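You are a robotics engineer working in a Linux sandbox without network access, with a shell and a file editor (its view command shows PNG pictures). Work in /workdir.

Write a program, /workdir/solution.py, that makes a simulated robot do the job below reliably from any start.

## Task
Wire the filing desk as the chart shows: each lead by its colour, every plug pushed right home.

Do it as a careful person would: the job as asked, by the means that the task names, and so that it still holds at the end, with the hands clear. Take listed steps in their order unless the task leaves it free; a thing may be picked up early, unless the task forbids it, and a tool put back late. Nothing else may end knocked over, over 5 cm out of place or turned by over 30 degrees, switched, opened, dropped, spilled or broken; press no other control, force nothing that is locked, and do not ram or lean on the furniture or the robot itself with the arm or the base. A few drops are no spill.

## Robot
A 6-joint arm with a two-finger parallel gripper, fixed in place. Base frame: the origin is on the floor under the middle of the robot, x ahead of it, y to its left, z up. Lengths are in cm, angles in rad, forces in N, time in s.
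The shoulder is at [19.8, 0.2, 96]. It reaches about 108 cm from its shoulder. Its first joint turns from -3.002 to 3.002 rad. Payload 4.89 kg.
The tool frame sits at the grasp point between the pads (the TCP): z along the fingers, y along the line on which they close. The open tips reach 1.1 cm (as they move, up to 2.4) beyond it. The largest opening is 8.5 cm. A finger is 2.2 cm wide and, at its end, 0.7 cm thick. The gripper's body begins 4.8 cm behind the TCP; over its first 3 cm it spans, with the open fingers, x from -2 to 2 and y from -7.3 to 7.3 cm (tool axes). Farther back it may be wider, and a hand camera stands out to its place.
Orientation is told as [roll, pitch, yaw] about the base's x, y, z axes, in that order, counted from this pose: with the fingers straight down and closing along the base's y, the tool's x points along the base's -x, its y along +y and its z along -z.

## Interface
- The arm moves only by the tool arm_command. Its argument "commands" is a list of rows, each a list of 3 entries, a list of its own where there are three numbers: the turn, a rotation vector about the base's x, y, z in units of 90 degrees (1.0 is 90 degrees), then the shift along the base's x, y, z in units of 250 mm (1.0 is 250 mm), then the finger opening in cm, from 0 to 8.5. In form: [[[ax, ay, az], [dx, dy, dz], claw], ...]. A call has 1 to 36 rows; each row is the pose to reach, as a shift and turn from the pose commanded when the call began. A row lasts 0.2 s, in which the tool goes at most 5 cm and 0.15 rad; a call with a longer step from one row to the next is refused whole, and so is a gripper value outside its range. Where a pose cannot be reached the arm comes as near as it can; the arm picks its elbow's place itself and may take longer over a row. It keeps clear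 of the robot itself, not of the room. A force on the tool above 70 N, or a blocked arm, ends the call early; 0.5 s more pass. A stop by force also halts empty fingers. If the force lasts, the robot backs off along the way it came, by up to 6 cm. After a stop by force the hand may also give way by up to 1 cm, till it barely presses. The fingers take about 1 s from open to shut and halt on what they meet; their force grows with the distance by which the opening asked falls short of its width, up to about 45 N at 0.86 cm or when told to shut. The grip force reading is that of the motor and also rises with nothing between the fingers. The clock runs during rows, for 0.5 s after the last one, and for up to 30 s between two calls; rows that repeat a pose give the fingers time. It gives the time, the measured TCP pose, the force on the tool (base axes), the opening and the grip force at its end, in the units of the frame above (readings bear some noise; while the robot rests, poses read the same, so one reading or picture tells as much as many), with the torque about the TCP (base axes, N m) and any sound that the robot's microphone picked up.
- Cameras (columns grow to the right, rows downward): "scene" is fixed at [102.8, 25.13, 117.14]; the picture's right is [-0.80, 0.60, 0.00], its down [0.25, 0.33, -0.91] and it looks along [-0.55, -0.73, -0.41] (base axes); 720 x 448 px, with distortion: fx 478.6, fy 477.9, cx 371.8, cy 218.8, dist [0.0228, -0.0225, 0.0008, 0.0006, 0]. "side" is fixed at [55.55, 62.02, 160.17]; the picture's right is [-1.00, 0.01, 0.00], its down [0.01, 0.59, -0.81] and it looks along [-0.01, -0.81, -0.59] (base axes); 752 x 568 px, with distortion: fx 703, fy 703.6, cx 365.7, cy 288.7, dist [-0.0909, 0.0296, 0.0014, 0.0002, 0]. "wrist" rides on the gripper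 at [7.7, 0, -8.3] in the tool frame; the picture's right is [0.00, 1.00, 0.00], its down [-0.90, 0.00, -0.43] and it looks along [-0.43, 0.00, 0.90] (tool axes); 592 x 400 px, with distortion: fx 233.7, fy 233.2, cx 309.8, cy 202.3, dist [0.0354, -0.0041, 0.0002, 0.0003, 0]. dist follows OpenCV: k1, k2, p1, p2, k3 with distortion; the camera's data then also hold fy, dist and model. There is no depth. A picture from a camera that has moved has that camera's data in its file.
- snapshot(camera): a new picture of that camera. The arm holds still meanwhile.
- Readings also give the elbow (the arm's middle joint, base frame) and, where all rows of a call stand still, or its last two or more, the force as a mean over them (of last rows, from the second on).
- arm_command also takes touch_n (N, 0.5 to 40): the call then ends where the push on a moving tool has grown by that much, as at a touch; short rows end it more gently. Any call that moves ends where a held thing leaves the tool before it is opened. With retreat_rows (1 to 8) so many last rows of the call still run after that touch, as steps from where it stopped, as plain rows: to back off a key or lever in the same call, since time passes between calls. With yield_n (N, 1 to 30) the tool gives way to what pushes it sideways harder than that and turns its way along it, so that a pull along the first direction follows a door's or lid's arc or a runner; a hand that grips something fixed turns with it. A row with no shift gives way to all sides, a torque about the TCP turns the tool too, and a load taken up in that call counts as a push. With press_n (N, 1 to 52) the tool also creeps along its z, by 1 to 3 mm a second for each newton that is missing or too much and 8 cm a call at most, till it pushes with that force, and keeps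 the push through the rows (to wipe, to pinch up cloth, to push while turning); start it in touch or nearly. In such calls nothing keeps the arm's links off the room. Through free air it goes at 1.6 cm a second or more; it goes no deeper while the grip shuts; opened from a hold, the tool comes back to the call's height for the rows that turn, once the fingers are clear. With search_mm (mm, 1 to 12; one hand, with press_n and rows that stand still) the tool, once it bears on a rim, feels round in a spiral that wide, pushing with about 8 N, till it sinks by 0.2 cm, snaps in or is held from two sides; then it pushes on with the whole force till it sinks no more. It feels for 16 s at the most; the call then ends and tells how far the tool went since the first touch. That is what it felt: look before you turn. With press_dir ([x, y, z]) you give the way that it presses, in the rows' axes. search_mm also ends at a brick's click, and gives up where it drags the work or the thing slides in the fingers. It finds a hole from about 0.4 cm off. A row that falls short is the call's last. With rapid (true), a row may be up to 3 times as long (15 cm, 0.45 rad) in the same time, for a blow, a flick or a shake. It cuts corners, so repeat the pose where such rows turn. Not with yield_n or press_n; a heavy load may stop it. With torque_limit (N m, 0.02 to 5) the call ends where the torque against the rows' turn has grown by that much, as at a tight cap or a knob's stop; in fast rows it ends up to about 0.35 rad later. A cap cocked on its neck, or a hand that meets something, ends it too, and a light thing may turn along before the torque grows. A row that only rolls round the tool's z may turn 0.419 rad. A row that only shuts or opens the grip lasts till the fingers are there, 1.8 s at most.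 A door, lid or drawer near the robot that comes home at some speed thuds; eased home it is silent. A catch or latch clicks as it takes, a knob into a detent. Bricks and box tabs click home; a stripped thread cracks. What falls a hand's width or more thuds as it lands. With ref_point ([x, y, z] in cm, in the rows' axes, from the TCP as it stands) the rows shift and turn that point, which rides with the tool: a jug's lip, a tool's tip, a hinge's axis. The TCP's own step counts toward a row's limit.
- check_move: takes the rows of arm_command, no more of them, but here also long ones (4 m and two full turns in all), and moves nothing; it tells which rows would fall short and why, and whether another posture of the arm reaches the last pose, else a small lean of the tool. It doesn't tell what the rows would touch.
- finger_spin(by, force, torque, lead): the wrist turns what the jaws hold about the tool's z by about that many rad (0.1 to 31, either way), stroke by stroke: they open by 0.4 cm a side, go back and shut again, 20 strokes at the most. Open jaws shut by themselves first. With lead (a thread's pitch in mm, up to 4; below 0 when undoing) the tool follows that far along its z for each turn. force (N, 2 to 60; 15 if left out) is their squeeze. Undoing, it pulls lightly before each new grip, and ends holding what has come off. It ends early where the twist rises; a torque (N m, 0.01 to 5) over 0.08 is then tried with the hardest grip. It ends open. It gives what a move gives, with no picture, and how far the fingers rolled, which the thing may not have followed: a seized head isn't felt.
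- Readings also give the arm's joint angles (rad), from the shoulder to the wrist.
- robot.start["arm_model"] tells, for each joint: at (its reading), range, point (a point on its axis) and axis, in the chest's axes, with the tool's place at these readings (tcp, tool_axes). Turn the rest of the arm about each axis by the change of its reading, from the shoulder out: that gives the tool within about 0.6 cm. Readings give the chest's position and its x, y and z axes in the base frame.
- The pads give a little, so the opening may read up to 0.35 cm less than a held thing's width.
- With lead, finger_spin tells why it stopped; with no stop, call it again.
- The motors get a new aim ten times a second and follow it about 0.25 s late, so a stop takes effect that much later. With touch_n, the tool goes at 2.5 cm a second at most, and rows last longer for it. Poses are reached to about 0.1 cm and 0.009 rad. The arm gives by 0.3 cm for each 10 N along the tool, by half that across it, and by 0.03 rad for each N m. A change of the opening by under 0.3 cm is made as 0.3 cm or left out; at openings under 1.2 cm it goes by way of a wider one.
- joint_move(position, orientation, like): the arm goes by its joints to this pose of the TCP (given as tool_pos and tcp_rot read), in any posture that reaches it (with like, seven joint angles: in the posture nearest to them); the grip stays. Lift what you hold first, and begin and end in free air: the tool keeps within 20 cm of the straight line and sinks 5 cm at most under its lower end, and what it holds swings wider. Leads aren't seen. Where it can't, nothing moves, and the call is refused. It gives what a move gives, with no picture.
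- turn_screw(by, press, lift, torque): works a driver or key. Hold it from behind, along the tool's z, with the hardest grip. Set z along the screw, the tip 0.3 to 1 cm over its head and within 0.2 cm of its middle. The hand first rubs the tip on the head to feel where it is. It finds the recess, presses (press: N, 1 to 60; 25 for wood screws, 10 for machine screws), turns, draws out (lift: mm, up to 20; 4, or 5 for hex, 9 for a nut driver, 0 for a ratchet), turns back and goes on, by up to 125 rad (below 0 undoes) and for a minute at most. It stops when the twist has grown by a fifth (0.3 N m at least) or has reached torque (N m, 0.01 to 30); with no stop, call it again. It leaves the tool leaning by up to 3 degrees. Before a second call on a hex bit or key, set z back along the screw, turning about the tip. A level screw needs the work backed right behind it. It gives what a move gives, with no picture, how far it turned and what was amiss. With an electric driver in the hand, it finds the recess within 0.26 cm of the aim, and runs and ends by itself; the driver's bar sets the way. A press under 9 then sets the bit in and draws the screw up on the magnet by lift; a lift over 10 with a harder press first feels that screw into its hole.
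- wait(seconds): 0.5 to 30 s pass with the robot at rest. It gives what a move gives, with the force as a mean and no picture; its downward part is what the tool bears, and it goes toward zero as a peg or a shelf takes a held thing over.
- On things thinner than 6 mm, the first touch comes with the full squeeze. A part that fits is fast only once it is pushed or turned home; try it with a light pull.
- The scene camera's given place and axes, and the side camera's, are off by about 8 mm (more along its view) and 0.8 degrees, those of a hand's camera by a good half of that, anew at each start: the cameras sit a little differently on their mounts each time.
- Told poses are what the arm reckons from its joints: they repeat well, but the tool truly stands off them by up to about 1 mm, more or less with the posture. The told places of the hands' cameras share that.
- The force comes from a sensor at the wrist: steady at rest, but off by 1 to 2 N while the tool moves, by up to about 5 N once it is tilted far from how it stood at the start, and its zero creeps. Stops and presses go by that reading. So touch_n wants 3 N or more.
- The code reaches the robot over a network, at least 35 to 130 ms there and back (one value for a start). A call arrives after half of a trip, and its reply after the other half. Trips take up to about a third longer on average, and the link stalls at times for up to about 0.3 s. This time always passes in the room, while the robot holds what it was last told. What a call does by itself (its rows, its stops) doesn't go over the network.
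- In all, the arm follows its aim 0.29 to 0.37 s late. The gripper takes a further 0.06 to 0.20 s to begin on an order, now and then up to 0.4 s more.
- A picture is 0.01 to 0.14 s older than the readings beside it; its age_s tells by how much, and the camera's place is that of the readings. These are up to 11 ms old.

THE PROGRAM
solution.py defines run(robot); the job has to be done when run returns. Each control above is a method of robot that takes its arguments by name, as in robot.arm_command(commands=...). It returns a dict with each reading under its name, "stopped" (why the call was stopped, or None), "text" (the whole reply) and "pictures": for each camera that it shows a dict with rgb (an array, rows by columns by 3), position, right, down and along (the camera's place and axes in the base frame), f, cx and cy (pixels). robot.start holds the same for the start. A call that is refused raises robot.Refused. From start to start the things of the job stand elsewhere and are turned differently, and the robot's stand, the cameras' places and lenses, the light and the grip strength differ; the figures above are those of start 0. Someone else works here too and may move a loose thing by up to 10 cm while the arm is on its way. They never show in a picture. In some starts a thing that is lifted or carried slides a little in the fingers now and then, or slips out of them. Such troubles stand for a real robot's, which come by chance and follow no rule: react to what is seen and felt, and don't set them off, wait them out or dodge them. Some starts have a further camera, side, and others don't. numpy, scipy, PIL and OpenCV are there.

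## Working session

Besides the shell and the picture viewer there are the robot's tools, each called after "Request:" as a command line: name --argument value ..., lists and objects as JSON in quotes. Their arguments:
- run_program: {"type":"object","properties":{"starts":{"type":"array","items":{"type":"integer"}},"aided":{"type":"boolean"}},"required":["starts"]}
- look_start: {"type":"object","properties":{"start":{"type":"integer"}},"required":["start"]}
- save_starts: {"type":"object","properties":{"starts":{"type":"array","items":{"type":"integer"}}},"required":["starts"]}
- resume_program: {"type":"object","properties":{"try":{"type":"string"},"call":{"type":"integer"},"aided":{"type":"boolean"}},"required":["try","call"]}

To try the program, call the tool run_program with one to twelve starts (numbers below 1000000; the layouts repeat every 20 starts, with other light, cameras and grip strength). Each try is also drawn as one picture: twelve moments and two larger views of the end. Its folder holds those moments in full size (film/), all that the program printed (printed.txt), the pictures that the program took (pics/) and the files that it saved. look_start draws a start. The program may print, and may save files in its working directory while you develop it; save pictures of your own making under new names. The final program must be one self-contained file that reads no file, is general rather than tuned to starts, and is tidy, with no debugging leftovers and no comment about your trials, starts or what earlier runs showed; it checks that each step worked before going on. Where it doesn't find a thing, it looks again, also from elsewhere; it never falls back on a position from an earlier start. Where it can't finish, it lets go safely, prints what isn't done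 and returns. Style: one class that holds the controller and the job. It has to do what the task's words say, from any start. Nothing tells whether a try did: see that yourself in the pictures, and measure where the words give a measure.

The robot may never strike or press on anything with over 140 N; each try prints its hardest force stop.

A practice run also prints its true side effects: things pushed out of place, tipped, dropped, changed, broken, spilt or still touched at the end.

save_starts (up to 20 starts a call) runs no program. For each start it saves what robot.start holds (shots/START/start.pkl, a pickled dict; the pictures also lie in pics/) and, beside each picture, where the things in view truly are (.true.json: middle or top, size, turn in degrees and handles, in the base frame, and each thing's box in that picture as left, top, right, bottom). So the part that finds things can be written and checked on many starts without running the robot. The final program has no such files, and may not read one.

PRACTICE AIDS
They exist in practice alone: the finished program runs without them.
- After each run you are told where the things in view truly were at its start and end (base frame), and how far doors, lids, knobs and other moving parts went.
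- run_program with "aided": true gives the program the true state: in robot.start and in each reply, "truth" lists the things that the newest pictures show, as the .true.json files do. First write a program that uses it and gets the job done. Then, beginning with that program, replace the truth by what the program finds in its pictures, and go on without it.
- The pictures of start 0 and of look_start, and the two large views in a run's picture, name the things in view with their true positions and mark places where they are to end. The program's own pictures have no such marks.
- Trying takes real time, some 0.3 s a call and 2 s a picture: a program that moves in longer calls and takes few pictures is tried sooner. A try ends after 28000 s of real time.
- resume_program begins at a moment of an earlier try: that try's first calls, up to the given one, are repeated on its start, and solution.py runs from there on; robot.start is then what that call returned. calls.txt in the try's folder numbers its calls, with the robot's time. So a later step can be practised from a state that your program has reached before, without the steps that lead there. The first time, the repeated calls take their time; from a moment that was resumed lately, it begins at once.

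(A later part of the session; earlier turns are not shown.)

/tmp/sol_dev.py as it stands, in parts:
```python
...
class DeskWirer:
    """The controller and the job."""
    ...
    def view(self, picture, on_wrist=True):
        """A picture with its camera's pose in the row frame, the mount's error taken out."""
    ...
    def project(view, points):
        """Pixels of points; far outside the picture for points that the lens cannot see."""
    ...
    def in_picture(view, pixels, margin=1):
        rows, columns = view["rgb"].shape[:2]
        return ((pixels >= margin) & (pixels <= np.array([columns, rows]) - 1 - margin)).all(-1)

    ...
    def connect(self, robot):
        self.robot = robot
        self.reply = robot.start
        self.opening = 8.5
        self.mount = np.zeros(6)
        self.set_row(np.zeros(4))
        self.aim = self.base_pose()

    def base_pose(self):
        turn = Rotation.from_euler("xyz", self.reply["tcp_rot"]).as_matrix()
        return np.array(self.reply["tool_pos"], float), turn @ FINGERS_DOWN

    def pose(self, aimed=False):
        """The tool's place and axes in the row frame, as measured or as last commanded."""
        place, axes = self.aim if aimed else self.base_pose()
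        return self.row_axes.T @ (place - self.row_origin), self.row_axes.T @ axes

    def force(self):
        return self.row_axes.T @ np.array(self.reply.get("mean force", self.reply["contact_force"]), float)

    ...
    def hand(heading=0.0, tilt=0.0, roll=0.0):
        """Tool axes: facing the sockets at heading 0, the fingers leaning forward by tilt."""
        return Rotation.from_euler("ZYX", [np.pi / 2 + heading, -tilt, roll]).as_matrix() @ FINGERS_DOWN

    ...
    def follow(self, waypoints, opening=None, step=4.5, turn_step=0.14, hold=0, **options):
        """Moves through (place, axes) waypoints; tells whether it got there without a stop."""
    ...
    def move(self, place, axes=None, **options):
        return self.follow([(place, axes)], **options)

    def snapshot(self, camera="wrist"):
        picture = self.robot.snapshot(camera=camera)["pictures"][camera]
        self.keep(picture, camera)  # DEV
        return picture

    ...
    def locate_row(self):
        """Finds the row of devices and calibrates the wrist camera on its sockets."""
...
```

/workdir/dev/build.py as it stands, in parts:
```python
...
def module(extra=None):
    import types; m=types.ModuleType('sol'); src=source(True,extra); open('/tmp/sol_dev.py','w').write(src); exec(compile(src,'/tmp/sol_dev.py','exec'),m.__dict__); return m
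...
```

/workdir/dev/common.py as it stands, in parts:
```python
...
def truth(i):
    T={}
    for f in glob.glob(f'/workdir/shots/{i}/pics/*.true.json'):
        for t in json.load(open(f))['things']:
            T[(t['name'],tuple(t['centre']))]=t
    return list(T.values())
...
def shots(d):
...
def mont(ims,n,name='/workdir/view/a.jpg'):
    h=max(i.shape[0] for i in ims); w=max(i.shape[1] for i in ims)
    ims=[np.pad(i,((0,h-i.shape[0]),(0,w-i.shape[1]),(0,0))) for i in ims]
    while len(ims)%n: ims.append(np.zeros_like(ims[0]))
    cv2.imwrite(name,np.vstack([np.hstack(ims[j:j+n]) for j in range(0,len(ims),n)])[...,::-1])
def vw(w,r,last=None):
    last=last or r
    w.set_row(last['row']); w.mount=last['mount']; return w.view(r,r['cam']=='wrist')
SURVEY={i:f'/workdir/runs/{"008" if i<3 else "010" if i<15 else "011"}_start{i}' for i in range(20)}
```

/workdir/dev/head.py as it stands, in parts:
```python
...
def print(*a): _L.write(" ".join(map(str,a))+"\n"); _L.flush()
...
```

```bash
cd /workdir && cat src/30_row.py && cat dev/build.py dev/devtools.py dev/common.py dev/x_survey.py
```

```text
    # ------------------------------------------------------- the row of devices

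    def set_row(self, pose):
        """pose: the row frame's origin in the base frame, and its turn about the vertical."""
        self.row_pose = np.array(pose, float)
        self.row_origin = self.row_pose[:3]
        self.row_axes = Rotation.from_euler("z", pose[3]).as_matrix()

    @staticmethod
    def colour_blobs(rgb, hues):
        """Middles of the largest patches of a strong colour within these hues (degrees)."""
        hsv = cv2.cvtColor(cv2.GaussianBlur(rgb, (0, 0), 1.0), cv2.COLOR_RGB2HSV)
        hue = hsv[..., 0] * 2.0
        mask = (hue >= hues[0]) & (hue <= hues[1]) & (hsv[..., 1] > 100) & (hsv[..., 2] > 40)
        mask = cv2.morphologyEx(mask.astype(np.uint8), cv2.MORPH_CLOSE, np.ones((3, 3), np.uint8))
        mask = cv2.morphologyEx(mask, cv2.MORPH_OPEN, np.ones((3, 3), np.uint8))
        _, _, stats, middles = cv2.connectedComponentsWithStats(mask)
        order = 1 + np.argsort(-stats[1:, cv2.CC_STAT_AREA])[:20]
        return [middles[i] for i in order if stats[i, cv2.CC_STAT_AREA] >= 25]

    def row_likeness(self, view):
        """How well the picture shows the devices' colours where the row frame has them (up to 1)."""
        boxes = [(self.box_corners((left, 0, BOARD[3]), (right, depth, top)), colour)
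                 for left, right, depth, top, colour in DEVICES.values()]
        labels = np.zeros(view["rgb"].shape[:2], np.uint8)
        for i in sorted(range(len(boxes)), key=lambda i: -abs(boxes[i][0][:, 0].mean() - view["place"][0])):
            hull = cv2.convexHull(self.project(view, boxes[i][0]).astype(np.int32))
            cv2.fillConvexPoly(labels, hull, i + 1)
        seen = [view["rgb"][labels == i + 1] for i in range(len(boxes))]
        if min(map(len, seen)) < 10:
            return -1.0
        seen = np.concatenate([part[np.linspace(0, len(part) - 1, 200).astype(int)] for part in seen])
        wanted = np.repeat([colour for _, colour in boxes], 200, axis=0)
        mix = np.array([[0.2, 0.2, 0.2], [1.0, -1.0, 0.0], [0.0, 1.0, -1.0]]).T
        seen, wanted = ((colours - colours.mean(0)) @ mix for colours in (seen, wanted))
        return float((seen * wanted).sum() / np.sqrt((seen ** 2).sum() * (wanted ** 2).sum() + 1e-9))

    def guess_row(self, picture, on_wrist):
        """Likeness and rough pose of the row, from the teal and the blue device at its ends."""
        self.set_row(np.zeros(4))
        base = self.view(picture, on_wrist)
        ends = np.array([[(left + right) / 2, 0.3 * depth, 0.75 * top] for left, right, depth, top, _ in
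                         (DEVICES["signing unit"], DEVICES["line modem"])])
        best = (-1.0, None)
        blues = self.colour_blobs(base["rgb"], (208, 240))
        for teal in self.colour_blobs(base["rgb"], (168, 198)):
            for blue in blues:
                rays = self.rays(base, [teal, blue])
                if (rays[:, 2] > -0.05).any():
                    continue
                rays /= -rays[:, 2:]
                drop = (ends[1, 0] - ends[0, 0]) / max(np.linalg.norm(rays[1] - rays[0]), 1e-6)
                first, last = base["place"] + drop * rays
                turn = np.arctan2(*(last - first)[1::-1])
                axes = Rotation.from_euler("z", turn).as_matrix()
                middle = (first + last) / 2
                if not (40 < middle[2] < 120 and 35 < middle @ axes[:, 1] and np.hypot(*middle[:2]) < 130):
                    continue
                self.set_row([*(middle - axes @ ends.mean(0)), turn])
                likeness = self.row_likeness(self.view(picture, on_wrist))
                if likeness > best[0]:
                    best = (likeness, self.row_pose)
        return best

    @staticmethod
    def draw_fronts(x, z, step):
        """What the devices' fronts look like on a grid of places."""
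        def inside(distance):
            return np.clip(0.5 - distance / step, 0, 1)[..., None]

        def paint(distance, colour):
            image[:] += inside(distance) * (np.array(colour) - image)

        image = np.full(x.shape + (3,), 135.0)
        paint(np.maximum(np.maximum(BOARD[0] - x, x - BOARD[1]), abs(z - 1.6) - 1.4), (130, 88, 50))
        for left, right, _, top, colour in DEVICES.values():
            paint(np.maximum(np.maximum(left - x, x - right), np.maximum(BOARD[3] - z, z - top)), colour)
        for place, kind in SOCKETS.values():
            if x.min() - 1 < place < x.max() + 1:
                across, up = abs(x - place), abs(z - SOCKET_Z)
                half = SOCKET_HALF[kind]
                edge = np.hypot(across, up) - half[0] if kind == "barrel" else np.maximum(across - half[0], up - half[1])
                paint(edge - 0.12, (150, 150, 150))
                paint(edge, (28, 28, 28))
        return image.astype(np.float32)

    def match_front(self, view, middle, half, reach, step):
        """Where the picture shows the piece of the fronts round middle: (pixel, likeness) or None."""
        def grid(extra):
            counts = np.round(np.array(half) / step).astype(int) + extra
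            return np.meshgrid(middle[0] + step * np.arange(-counts[0], counts[0] + 1),
                               middle[2] + step * np.arange(-counts[1], counts[1] + 1))

        slack = int(reach / step)
        x, z = grid(slack)
        pixels = self.project(view, np.stack([x, 0 * x, z], -1))
        if not self.in_picture(view, pixels[slack:-slack, slack:-slack]).all():
            return None
        blur = 0.9 * np.linalg.norm(middle - view["place"]) / view["focal"][0] / step
        wanted = cv2.GaussianBlur(self.draw_fronts(*grid(0), step), (0, 0), blur)
        seen = self.sample(view["rgb"].astype(np.float32), pixels, cv2.BORDER_REPLICATE)
        score = cv2.matchTemplate(seen, wanted, cv2.TM_CCOEFF_NORMED)
        j, i = np.unravel_index(score.argmax(), score.shape)
        if min(i, j) == 0 or max(i, j) == 2 * slack:
            return None
        fine = [0.5 * (a - c) / min(a - 2 * b + c, -1e-9) for a, b, c in (score[j, i - 1:i + 2], score[j - 1:j + 2, i])]
        shift = step * np.array([i + fine[0] - slack, 0.0, j + fine[1] - slack])
        return self.project(view, middle + shift), float(score[j, i])

    def fit_row(self, sightings, free_mount, pixel_noise):
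        """Fits the row's pose, and the camera's mount, to sightings: (picture, points, pixels)."""
        def misfit(values):
            self.set_row(values[:4])
            if free_mount:
                self.mount = values[4:]
            errors = [(self.project(self.view(picture), points) - pixels).ravel() / pixel_noise
                      for picture, points, pixels in sightings]
            return np.concatenate(errors + [self.mount / ([0.6] * 3 + [0.012] * 3)])

        start = np.r_[self.row_pose, self.mount] if free_mount else self.row_pose
        fit = least_squares(misfit, start, loss="soft_l1", x_scale="jac")
        fit = least_squares(misfit, fit.x, loss="cauchy", x_scale="jac")
        return np.hypot(*misfit(fit.x)[:-6].reshape(-1, 2).T) * pixel_noise

    def fit_row_to_fronts(self, pictures):
        """Moves the row frame onto the devices' fronts; tells whether the pictures bear it out."""
        ends = list(DEVICES.values())
        joints = [ends[0][0]] + [(a[1] + b[0]) / 2 for a, b in zip(ends, ends[1:])] + [ends[-1][1]]
        for reach in (4.0, 2.0, 1.0):
            sightings = []
            for picture in pictures:
                view = self.view(picture)
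                points = [np.array([x, 0.0, 2.4]) for x in joints]
                found = [(point, self.match_front(view, point, (4.0, 2.8), reach, 0.12)) for point in points]
                found = [(point, match[0]) for point, match in found if match and match[1] > 0.6]
                if found:
                    sightings.append((picture, *map(np.array, zip(*found))))
            if sum(len(points) for _, points, _ in sightings) < 4:
                return False
            errors = self.fit_row(sightings, False, 2.0)
        return (errors < 4.0).sum() >= 4

    def sight_sockets(self, picture, reach):
        view = self.view(picture)
        found = []
        for place, _ in SOCKETS.values():
            point = np.array([place, 0.0, SOCKET_Z])
            towards = view["place"] - point
            if np.linalg.norm(towards) < 27 and -towards[1] > 0.35 * np.linalg.norm(towards):
                match = self.match_front(view, point, (1.0, 0.8), reach, 0.035)
                if match and match[1] > 0.8:
                    found.append((point, match[0]))
        return [(picture, *map(np.array, zip(*found)))] if found else []

    def fit_row_to_sockets(self, pictures):
        """Fits the row frame and the camera's mount to the sockets; tells whether they agree."""
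        for reach in (1.2, 0.4):
            sightings = sum((self.sight_sockets(picture, reach) for picture in pictures), [])
            if sum(len(points) for _, points, _ in sightings) < 10:
                return False
            errors = self.fit_row(sightings, True, 0.3)
        self.note("calibration", len(errors), np.median(errors).round(2), errors.max().round(2), self.mount.round(4), self.row_pose.round(3))  # DEV
        return (errors < 0.8).sum() >= 18

    def rough_row(self, pictures):
        guesses = [self.guess_row(picture, name == "wrist") for name, picture in pictures.items()]
        guesses = [guess for guess in guesses if guess[0] > 0.3]
        return max(guesses, key=lambda guess: guess[0])[1] if guesses else None

    def locate_row(self):
        """Finds the row of devices and calibrates the wrist camera on its sockets."""
        pictures = self.robot.start["pictures"]
        for look in range(6):
            pose = self.rough_row(pictures)
            if pose is not None and self.close_in_on_row(pose, 8.0 * (look % 3 - 1) * bool(look)):
                return
            self.look_around(look)
            pictures = {name: self.snapshot(name) for name in self.robot.start["pictures"]}
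        raise GiveUp("the row of devices was not found")

    def look_around(self, look):
        """Swings the raised hand to another bearing, its camera looking outward."""
        self.mount = np.zeros(6)
        self.set_row(np.zeros(4))
        place = self.pose()[0]
        now = np.arctan2(place[1], place[0])
        bearings = np.linspace(now, (0.0, 0.7, -0.7)[look % 3], 4)
        self.follow([((48 * np.cos(b), 48 * np.sin(b), 110.0), self.hand(b - np.pi / 2, 0.3)) for b in bearings])

    def close_in_on_row(self, pose, aside):
        self.set_row(pose)
        self.move((36.0 + aside, -15.0, 28.0), self.hand(0, 0.3))
        wide = self.snapshot()
        likeness, nearer = self.guess_row(wide, True)
        for start in ([nearer] if likeness > 0.3 else []) + [pose]:
            self.set_row(start)
            if self.fit_row_to_fronts([wide]):
                break
        else:
            return False
        self.note("rough", pose, nearer, round(likeness, 2), self.row_pose)  # DEV
        pictures = []
        for x, y, z, heading, tilt, roll in ((62, -8, 10, 0, 0.7, 0), (69, -5, 8, 0, 0.15, 0),
                                             (53, -7, 8, -0.6, 0.3, 0), (42, -7, 8, 0.6, 0.3, 0),
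                                             (33, -7, 10, 0, 0.2, 0.4), (22, -7, 10, 0, 0.2, -0.4),
                                             (13, -8, 10, 0, 0.7, 0), (4, -5, 8, 0, 0.15, 0)):
            poses = (((x, y, z), self.hand(share * heading, share * tilt, share * roll)) for share in (1, 0.7, 0.4))
            pose = next((pose for pose in poses if self.in_reach([pose])), None)
            if pose is None:
                continue
            if not self.follow([pose], hold=1):
                break
            pictures.append(self.snapshot())
            if len(pictures) == 1:
                self.fit_row_to_fronts([wide] + pictures)
        return self.fit_row_to_sockets(pictures)

import glob,sys,re
def source(dev=True, extra=None):
    s=''.join(open(f).read() for f in sorted(glob.glob('/workdir/src/*.py')))
    if dev:
        s+=open('/workdir/dev/devtools.py').read()
        if extra: s+=open(extra).read()
    else:
        s=''.join(l for l in s.splitlines(True) if not l.rstrip().endswith('# DEV'))
    return s
def module(extra=None):
    import types; m=types.ModuleType('sol'); src=source(True,extra); open('/tmp/sol_dev.py','w').write(src); exec(compile(src,'/tmp/sol_dev.py','exec'),m.__dict__); return m
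if __name__=='__main__':
    a=sys.argv[1:]
    open('/workdir/solution.py','w').write(source(False) if a==['final'] else source(True,a[0] if a else None))

import pickle as _pickle, time as _time
_LOG=[None]
def _note(self,*a):
    if not hasattr(self,'robot'):
        if getattr(self,'verbose',True): print(*a)
        return
    if _LOG[0] is None: _LOG[0]=open('log.txt','w')
    _LOG[0].write('%6.1f c%d '%(self.reply.get('time_s',0),getattr(self,'_calls',0))+' '.join(map(str,a))+'\n'); _LOG[0].flush()
DeskWirer.note=_note
np.set_printoptions(suppress=True,precision=3,linewidth=200)
def _trace(self,rows,options):
    self._calls=getattr(self,'_calls',0)+1
    p,R=self.pose(); q,Q=self.pose(True)
    self.note('   mv',len(rows),q.round(2),'err',(p-q).round(2),Rotation.from_matrix(R@Q.T).as_rotvec().round(3),'F',self.force().round(1),'w',self.reply['grip_width'],self.reply['grasp_force'],self.reply.get('heard') or '',self.reply['stopped'] or '',options or '')
DeskWirer.trace=_trace
def _keep(self,picture,camera):
    self._calls=getattr(self,'_calls',0)+1
    rec={k:v for k,v in picture.items() if k!='rgb'}
    rec.update(call=self._calls,cam=camera,row=self.row_pose.copy(),mount=self.mount.copy(),tool=self.base_pose(),width=self.reply['grip_width'],joints=self.reply['joint angles'],tag=getattr(self,'tag',''))
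    with open('shots.pkl','ab') as f: _pickle.dump(rec,f)
DeskWirer.keep=_keep
import pickle, cv2, numpy as np, json, glob
def load(i): return pickle.load(open(f'/workdir/shots/{i}/start.pkl','rb'))
def truth(i):
    T={}
    for f in glob.glob(f'/workdir/shots/{i}/pics/*.true.json'):
        for t in json.load(open(f))['things']:
            T[(t['name'],tuple(t['centre']))]=t
    return list(T.values())
def proj(p,X):
    X=np.asarray(X,float); d=X-np.asarray(p['position'])
    x=d@np.asarray(p['right']); y=d@np.asarray(p['down']); z=d@np.asarray(p['along'])
    z=np.where(z>1e-3,z,np.nan)
    x=x/z;y=y/z; k1,k2,p1,p2,k3=p.get('dist',[0]*5)
    r2=x*x+y*y; r2=np.where(r2<4,r2,np.nan); g=1+r2*(k1+r2*(k2+r2*k3))
    xd=x*g+2*p1*x*y+p2*(r2+2*x*x); yd=y*g+p1*(r2+2*y*y)+2*p2*x*y
    return np.stack([p['f']*xd+p['cx'],p.get('fy',p['f'])*yd+p['cy']],-1)
def warp(p,X,interp=cv2.INTER_CUBIC):
    uv=np.nan_to_num(proj(p,X),nan=-100).astype(np.float32)
    return cv2.remap(p['rgb'],uv[...,0],uv[...,1],interp)
def shots(d):
    out=[]
    with open(f'{d}/shots.pkl','rb') as f:
        while True:
            try: r=pickle.load(f)
            except EOFError: break
            out.append(r)
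    files=[x for x in sorted(glob.glob(f'{d}/pics/*.png'),key=lambda s:int(s.split('/')[-1].split('_')[0])) if not x.split('/')[-1].startswith('000_')]
    files=files[len(files)-len(out):] if len(files)>=len(out) else files
    for r,f in zip(out,files): r['file']=f; r['rgb']=cv2.imread(f)[...,::-1].copy()
    return out
def mont(ims,n,name='/workdir/view/a.jpg'):
    h=max(i.shape[0] for i in ims); w=max(i.shape[1] for i in ims)
    ims=[np.pad(i,((0,h-i.shape[0]),(0,w-i.shape[1]),(0,0))) for i in ims]
    while len(ims)%n: ims.append(np.zeros_like(ims[0]))
    cv2.imwrite(name,np.vstack([np.hstack(ims[j:j+n]) for j in range(0,len(ims),n)])[...,::-1])
def vw(w,r,last=None):
    last=last or r
    w.set_row(last['row']); w.mount=last['mount']; return w.view(r,r['cam']=='wrist')
SURVEY={i:f'/workdir/runs/{"008" if i<3 else "010" if i<15 else "011"}_start{i}' for i in range(20)}
def run(robot):
    w=DeskWirer(); w.connect(robot)
    w.locate_row()
    w.tag='top'
    for x in (0,18,36,54,70):
        w.move((x,-13,16),w.hand(0,0),hold=1); w.snapshot()
    w.tag='low'
    for x in (70,58,46,34,22,10,-2):
        w.move((x,-7,7),w.hand(0,0),hold=1); w.snapshot()
    w.tag='chart'
    w.move((36,-2,36),w.hand(0,0.45),hold=1); w.snapshot()
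    w.tag='cab'
    w.move((60,-14,30),w.hand(-0.9,0.3),hold=1); w.snapshot()
```

```bash
cd /workdir && cat > dev/v1.py <<'E'
import sys; sys.path.insert(0,'dev')
import build; from common import *
M=build.module(); w=M.DeskWirer()
def ortho(view,x0,x1,y0,y1,z,step):
    X,Y=np.meshgrid(np.arange(x0,x1,step),np.arange(y1,y0,-step))
    px=w.project(view,np.stack([X,Y,0*X+z],-1))
    return cv2.remap(view['rgb'],px.astype(np.float32),None,cv2.INTER_CUBIC)
ims=[]
for i in map(int,sys.argv[1:]):
    S=shots(SURVEY[i]); top=[r for r in S if r['tag']=='top']
    parts=[]
    edges=[-14,9,27,45,62,90]
    for k,r in enumerate(top):
        parts.append(ortho(vw(w,r,S[-1]),edges[k],edges[k+1],-30,3,0.5,0.0625))
    ims.append(np.hstack(parts))
mont(ims,1)
E
python3 dev/v1.py 0 1 4
```

```text
(no output)
```

View /workdir/view/a.jpg

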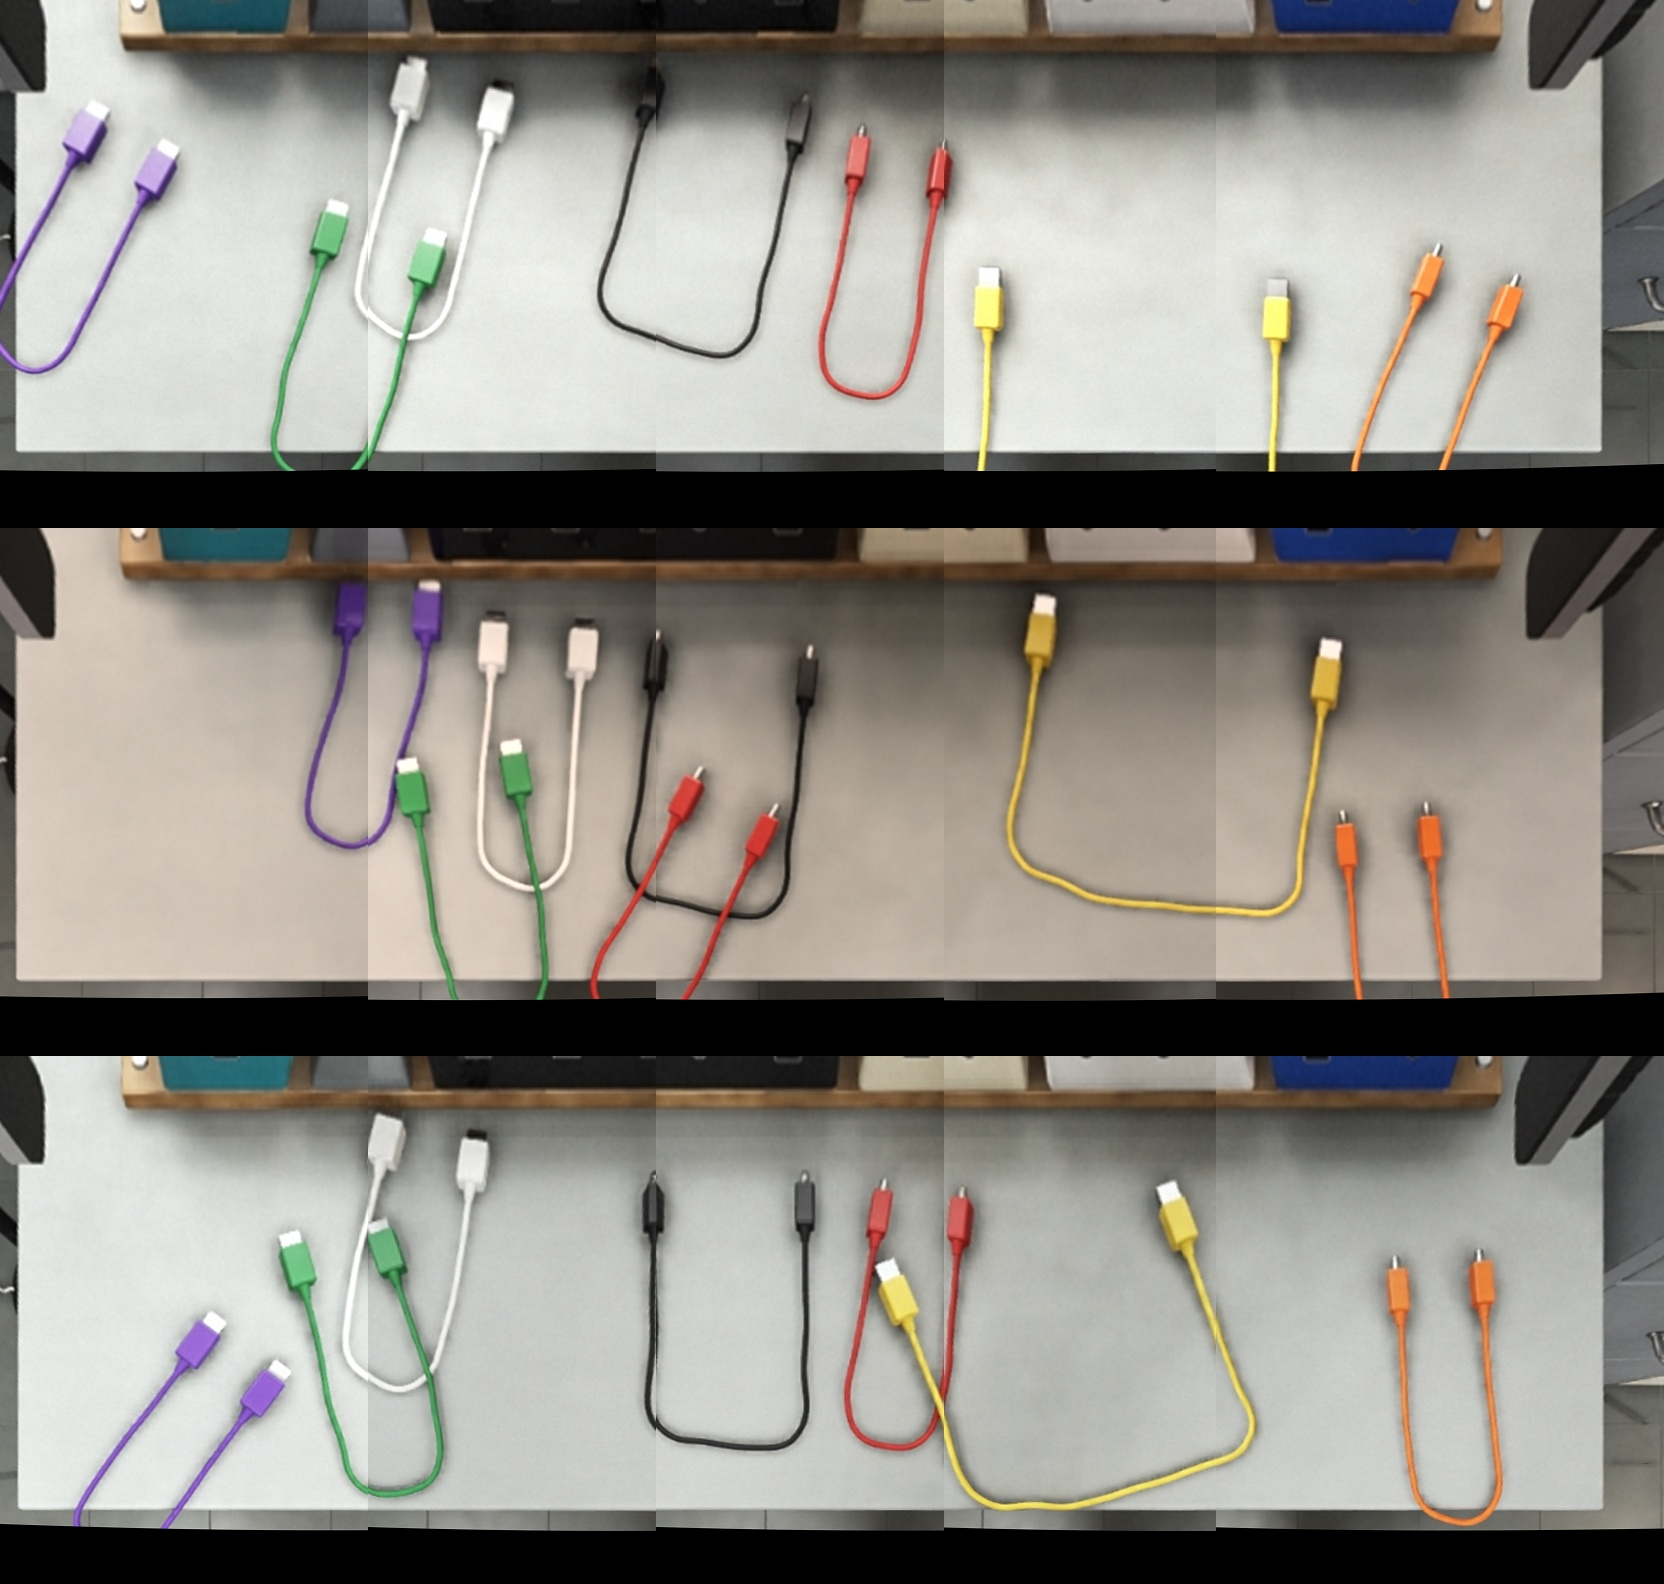

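```bash
cd /workdir && cat dev/x_t.py; ls runs | tail -40; python3 -c "
import sys; sys.path.insert(0,'dev')
from common import *
for t in truth(0): print(t)
" | cut -c1-260 | head -20
```

```text
def run(robot):
    w=DeskWirer(); w.connect(robot)
    w.set_row(w.rough_row(robot.start['pictures']))
    poses=w.rows_through([((36,-25,27),w.hand(0,0.5))],4.5,0.14); place,axes=w.aim
    rows = [[(Rotation.from_matrix(a @ axes.T).as_rotvec() / (np.pi / 2)).tolist(),((p - place) / 25).tolist(), 8.5] for p, a in poses]
    print(robot.check_move(commands=rows)); print(robot.check_move(commands=rows[:2]))
    r=robot.arm_command(commands=rows); print({k:v for k,v in r.items() if k in ('stopped','text')})
002_start7
003_start16
004_start16
005_start16
006_start16
007_start16
008_start0
008_start1
008_start2
008_start3
009_start3
010_start10
010_start11
010_start12
010_start13
010_start14
010_start3
010_start4
010_start5
010_start6
010_start7
010_start8
010_start9
011_start15
011_start16
011_start17
011_start18
011_start19
{'name': 'green lead', 'centre': [61.6, -20.5, 72.8], 'corners': [[62.2, -28.3, 73.2], [67.8, -25.2, 73.0], [60.8, -14.8, 72.7], [57.3, -16.9, 72.6]], 'top_z': 73.2, 'box': [361, 288, 449, 333]}
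{'name': 'green plug', 'centre': [68.8, -27.0, 73.0], 'size': [1.7, 1.1, 4.3], 'yaw': -151.0, 'tilt': 90, 'foot_top_z': [72.5, 73.6], 'box': [335, 300, 362, 314]}
{'name': 'green plug', 'centre': [63.2, -30.1, 73.1], 'size': [1.7, 1.1, 4.3], 'yaw': -153.0, 'tilt': 88, 'foot_top_z': [72.5, 73.7], 'box': [354, 281, 378, 293]}
{'name': 'purple lead', 'centre': [78.9, -12.9, 72.8], 'corners': [[78.5, -20.1, 73.0], [83.3, -18.7, 73.0], [79.5, -7.8, 72.7], [75.7, -8.3, 72.7]], 'top_z': 73.0, 'box': [290, 354, 389, 421]}
{'name': 'purple plug', 'centre': [83.9, -20.7, 73.0], 'size': [1.7, 1.1, 4.3], 'yaw': -163.0, 'tilt': 90, 'foot_top_z': [72.5, 73.6], 'box': [265, 359, 293, 380]}
{'name': 'purple plug', 'centre': [79.1, -22.1, 73.0], 'size': [1.7, 1.1, 4.3], 'yaw': -163.0, 'tilt': 90, 'foot_top_z': [72.5, 73.6], 'box': [293, 340, 319, 358]}
{'name': 'white lead', 'centre': [64.6, -30.6, 72.8], 'corners': [[65.7, -37.9, 73.0], [70.5, -35.2, 73.0], [64.2, -25.4, 72.7], [60.2, -27.0, 72.7]], 'top_z': 73.0, 'box': [314, 271, 394, 305]}
{'name': 'white plug', 'centre': [71.5, -36.9, 73.0], 'size': [1.7, 1.1, 4.3], 'yaw': -150.0, 'tilt': 90, 'foot_top_z': [72.5, 73.6], 'box': [291, 278, 315, 291]}
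{'name': 'white plug', 'centre': [66.8, -39.7, 73.0], 'size': [1.7, 1.1, 4.3], 'yaw': -150.0, 'tilt': 90, 'foot_top_z': [72.5, 73.6], 'box': [308, 264, 330, 275]}
{'name': 'yellow lead', 'centre': [22.5, -51.2, 72.1], 'corners': [[21.8, -63.7, 73.1], [35.0, -51.5, 73.1], [27.0, -43.5, 72.0], [14.1, -54.7, 71.7]], 'top_z': 73.1, 'box': [412, 181, 470, 216]}
{'name': 'yellow plug', 'centre': [36.5, -53.2, 73.1], 'size': [1.5, 1.3, 4.7], 'yaw': -137.0, 'tilt': 90, 'foot_top_z': [72.5, 73.8], 'box': [392, 203, 412, 211]}
{'name': 'yellow plug', 'centre': [23.3, -65.4, 73.1], 'size': [1.5, 1.3, 4.7], 'yaw': -137.0, 'tilt': 90, 'foot_top_z': [72.5, 73.8], 'box': [402, 177, 420, 184]}
{'name': 'red lead', 'centre': [41.5, -47.9, 72.8], 'corners': [[43.4, -55.0, 73.1], [47.6, -52.0, 73.1], [40.2, -42.8, 72.7], [37.0, -45.2, 72.7]], 'top_z': 73.1, 'box': [367, 211, 426, 230]}
{'name': 'red plug', 'centre': [48.8, -53.6, 73.1], 'size': [1.2, 1.2, 4.4], 'yaw': -144.0, 'tilt': 90, 'foot_top_z': [72.5, 73.7], 'box': [349, 215, 368, 223]}
{'name': 'red plug', 'centre': [44.6, -56.7, 73.1], 'size': [1.2, 1.2, 4.4], 'yaw': -144.0, 'tilt': 90, 'foot_top_z': [72.5, 73.7], 'box': [357, 206, 374, 214]}
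{'name': 'black lead', 'centre': [51.7, -41.7, 72.8], 'corners': [[51.7, -50.7, 73.1], [59.8, -45.7, 73.1], [53.2, -36.0, 72.7], [45.9, -39.5, 72.7]], 'top_z': 73.1, 'box': [335, 226, 411, 259]}
```

```bash
cd /workdir && cat >> dev/common.py <<'E'
def true_plugs(w,things):
    out=[]
    for t in things:
        if t['name'].endswith('plug'):
            p=w.row_axes.T@(np.array(t['centre'])-w.row_origin)
            h=np.radians(t['yaw']+90)-w.row_pose[3]-np.pi/2
            out.append((t['name'].split()[0],p,(h+np.pi)%(2*np.pi)-np.pi,t['tilt']))
    return out
E
cat > dev/v2.py <<'E'
import sys; sys.path.insert(0,'dev')
import build; from common import *
M=build.module(); w=M.DeskWirer()
ims=[]
for i in map(int,sys.argv[1:]):
    S=shots(SURVEY[i]); low=[r for r in S if r['tag']=='low']
    V=[vw(w,r,S[-1]) for r in low]
    for c,p,h,t in true_plugs(w,truth(i)):
        best=min(V,key=lambda v:abs(v['place'][0]-p[0]))
        px=w.project(best,p)
        if not w.in_picture(best,px,30): continue
        X,Y=np.meshgrid(np.arange(40,-40,-0.25),np.arange(40,-40,-0.25))
        im=cv2.remap(best['rgb'],(np.stack([X,Y],-1)+px).astype(np.float32),None,cv2.INTER_CUBIC)
        ims.append(im)
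mont(ims[:15],5)
E
python3 dev/v2.py 0 4
```

```text
(no output)
```

View /workdir/view/a.jpg

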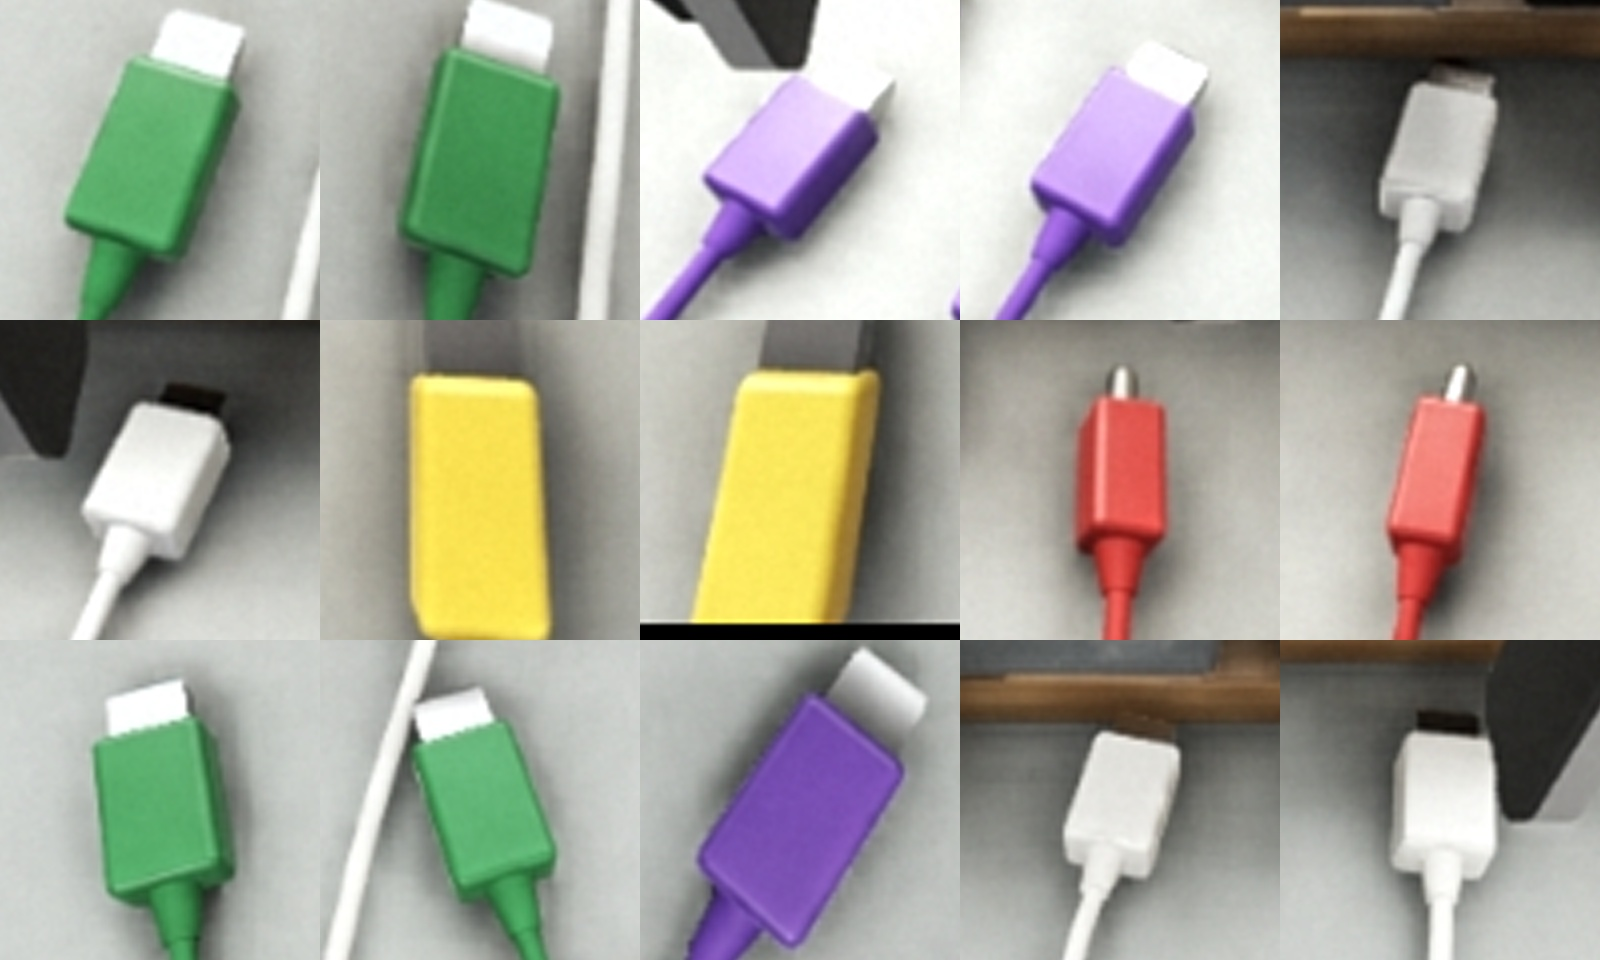

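```bash
cd /workdir && cat > dev/x_s1.py <<'E'

def tp(w,colour):
    r=w.robot.snapshot(camera='scene'); w._calls+=1
    out=[]
    for t in r['truth']:
        if t['name']==colour+' plug':
            p=w.row_axes.T@(np.array(t['centre'])-w.row_origin)
            h=np.radians(t['yaw']+90)-w.row_pose[3]-np.pi/2
            out.append((p,(h+np.pi)%(2*np.pi)-np.pi,t['tilt']))
    return out
def run(robot):
    w=DeskWirer(); w.connect(robot)
    w.locate_row()
    sig=round(float(w.row_pose[0]),0)
    for colour,sock,hh in (('white',25.7,0.55),('yellow',68.5,0.65),('red',47.5,0.6)):
        w.move((sock,-14,16),w.hand(0,0.2))
        P=tp(w,colour); w.note(colour,P)
        if not P: continue
        p,h,t=max(P,key=lambda q:q[0][0]*(1 if colour!='white' else -1))
        d=np.array([-np.sin(h),np.cos(h),0]); R=w.hand(h,0.2)
        pt=p-0.85*d; pt[2]=0.87; tcp=pt-1.85*R[:,2]
        w.move(tcp+[0,0,5],R,opening=3.0); w.move(tcp,R,step=2,hold=1)
        w.move(tcp,R,opening=0); w.move(tcp+[0,0,5],R)
        front=3.13 if colour=='yellow' else 2.86
        R0=w.hand(0,0.2)
        for dx,dz,dp in ((0,0,0),(0.3,0,0),(0,0.3,0),(0,-0.3,0),(0.35,0.35,0),(0,0.6,0),(0,0,0.12),(0,0,-0.12),(0,0,0.25),(0,0,-0.2)):
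            Rr=w.hand(0,0.2+dp)
            rel=np.array([0,-front,0.87-hh])-1.85*R0[:,2]
            rel=Rr@R0.T@rel
            tip=np.array([sock+dx,0,3.8+dz])
            w.note('TRY',colour,dx,dz,dp)
            w.move(tip+rel+[0,-1.2,0],Rr)
            w.move(tip+rel+[0,-0.2,0],Rr,step=1,hold=1)
            w.snapshot()
            t0=w.reply['time_s']
            w.follow([w.pose(True)],hold=1,press_n=22,search_mm=7,press_dir=w.row_axes[:,1].tolist())
            w.note('RES',colour,dx,dz,dp,'t',round(w.reply['time_s']-t0,1),'tip',(w.pose()[0]-rel-[sock,0,3.8]).round(2),'F',w.force().round(0),w.heard,'|',w.reply['text'][:400].replace('\n',' ') if dz==0.3 or dx==dz==dp==0 else w.reply['stopped'])
            w.aim=w.base_pose()
            w.note('TRUE',[(a.round(2),round(b,2),c) for a,b,c in tp(w,colour) if a[2]>2.5])
            w.move(w.pose(True)[0]+[0,-2.5,0],step=0.5)
        w.move(w.pose(True)[0]+[0,-2,-2.5],R0)
        w.move(w.pose(True)[0],opening=3.0)
        w.move(w.pose(True)[0]+[0,0,6])
E
python3 dev/build.py dev/x_s1.py
```

```text
(no output)
```

Request:
run_program --starts '[16]' --aided true

```text
start 16: the program ran to its end; ended at 502 s after 233 calls; force stops 0; side effects: none; picture: runs/012_start16/film.png
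truly, at the start (base frame, cm): green lead middle [65.8, 39.1, 72.8]; green plug middle [75.8, 39.7, 73.0], turned -111.0 degrees; green plug middle [73.4, 33.6, 73.0], turned -111.0 degrees; purple lead middle [59.6, 45.5, 72.8]; purple plug middle [68.4, 48.0, 73.0], turned -91.0 degrees; purple plug middle [68.4, 43.0, 73.0], turned -91.0 degrees; white lead middle [64.3, 26.7, 72.8]; white plug middle [73.3, 29.5, 73.0], turned -90.0 degrees; white plug middle [73.3, 24.0, 73.0], turned -90.0 degrees; yellow lead middle [60.4, -7.2, 72.7]; yellow plug middle [74.0, -3.2, 73.1], turned -113.0 degrees; yellow plug middle [67.1, -19.8, 73.1], turned -112.0 degrees; red lead middle [64.3, 4.8, 72.8]; red plug middle [73.5, 6.1, 73.1], turned -98.0 degrees; red plug middle [72.8, 1.0, 73.1], turned -98.0 degrees; black lead middle [65.6, 17.2, 72.8]
truly, at the end (base frame, cm): green lead middle [65.8, 39.1, 72.8]; green plug middle [75.8, 39.7, 73.0], turned -111.0 degrees; green plug middle [73.4, 33.6, 73.0], turned -111.0 degrees; purple lead middle [59.6, 45.5, 72.8]; purple plug middle [68.4, 48.0, 73.0], turned -91.0 degrees; purple plug middle [68.4, 43.0, 73.0], turned -91.0 degrees; white lead middle [67.3, 18.1, 72.9]; white plug middle [74.3, 20.6, 74.2], turned -90.0 degrees; white plug middle [74.8, 23.7, 73.1], turned -40.0 degrees; yellow lead middle [63.2, -13.3, 72.7]; yellow plug middle [74.1, -3.2, 73.1], turned -89.0 degrees; yellow plug middle [74.1, -22.6, 73.1], turned -89.0 degrees; red lead middle [65.5, 1.5, 72.8]; red plug middle [74.2, 6.0, 73.1], turned -74.0 degrees; red plug middle [74.5, -0.7, 73.1], turned -85.0 degrees; black lead middle [65.6, 17.0, 72.8]
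```

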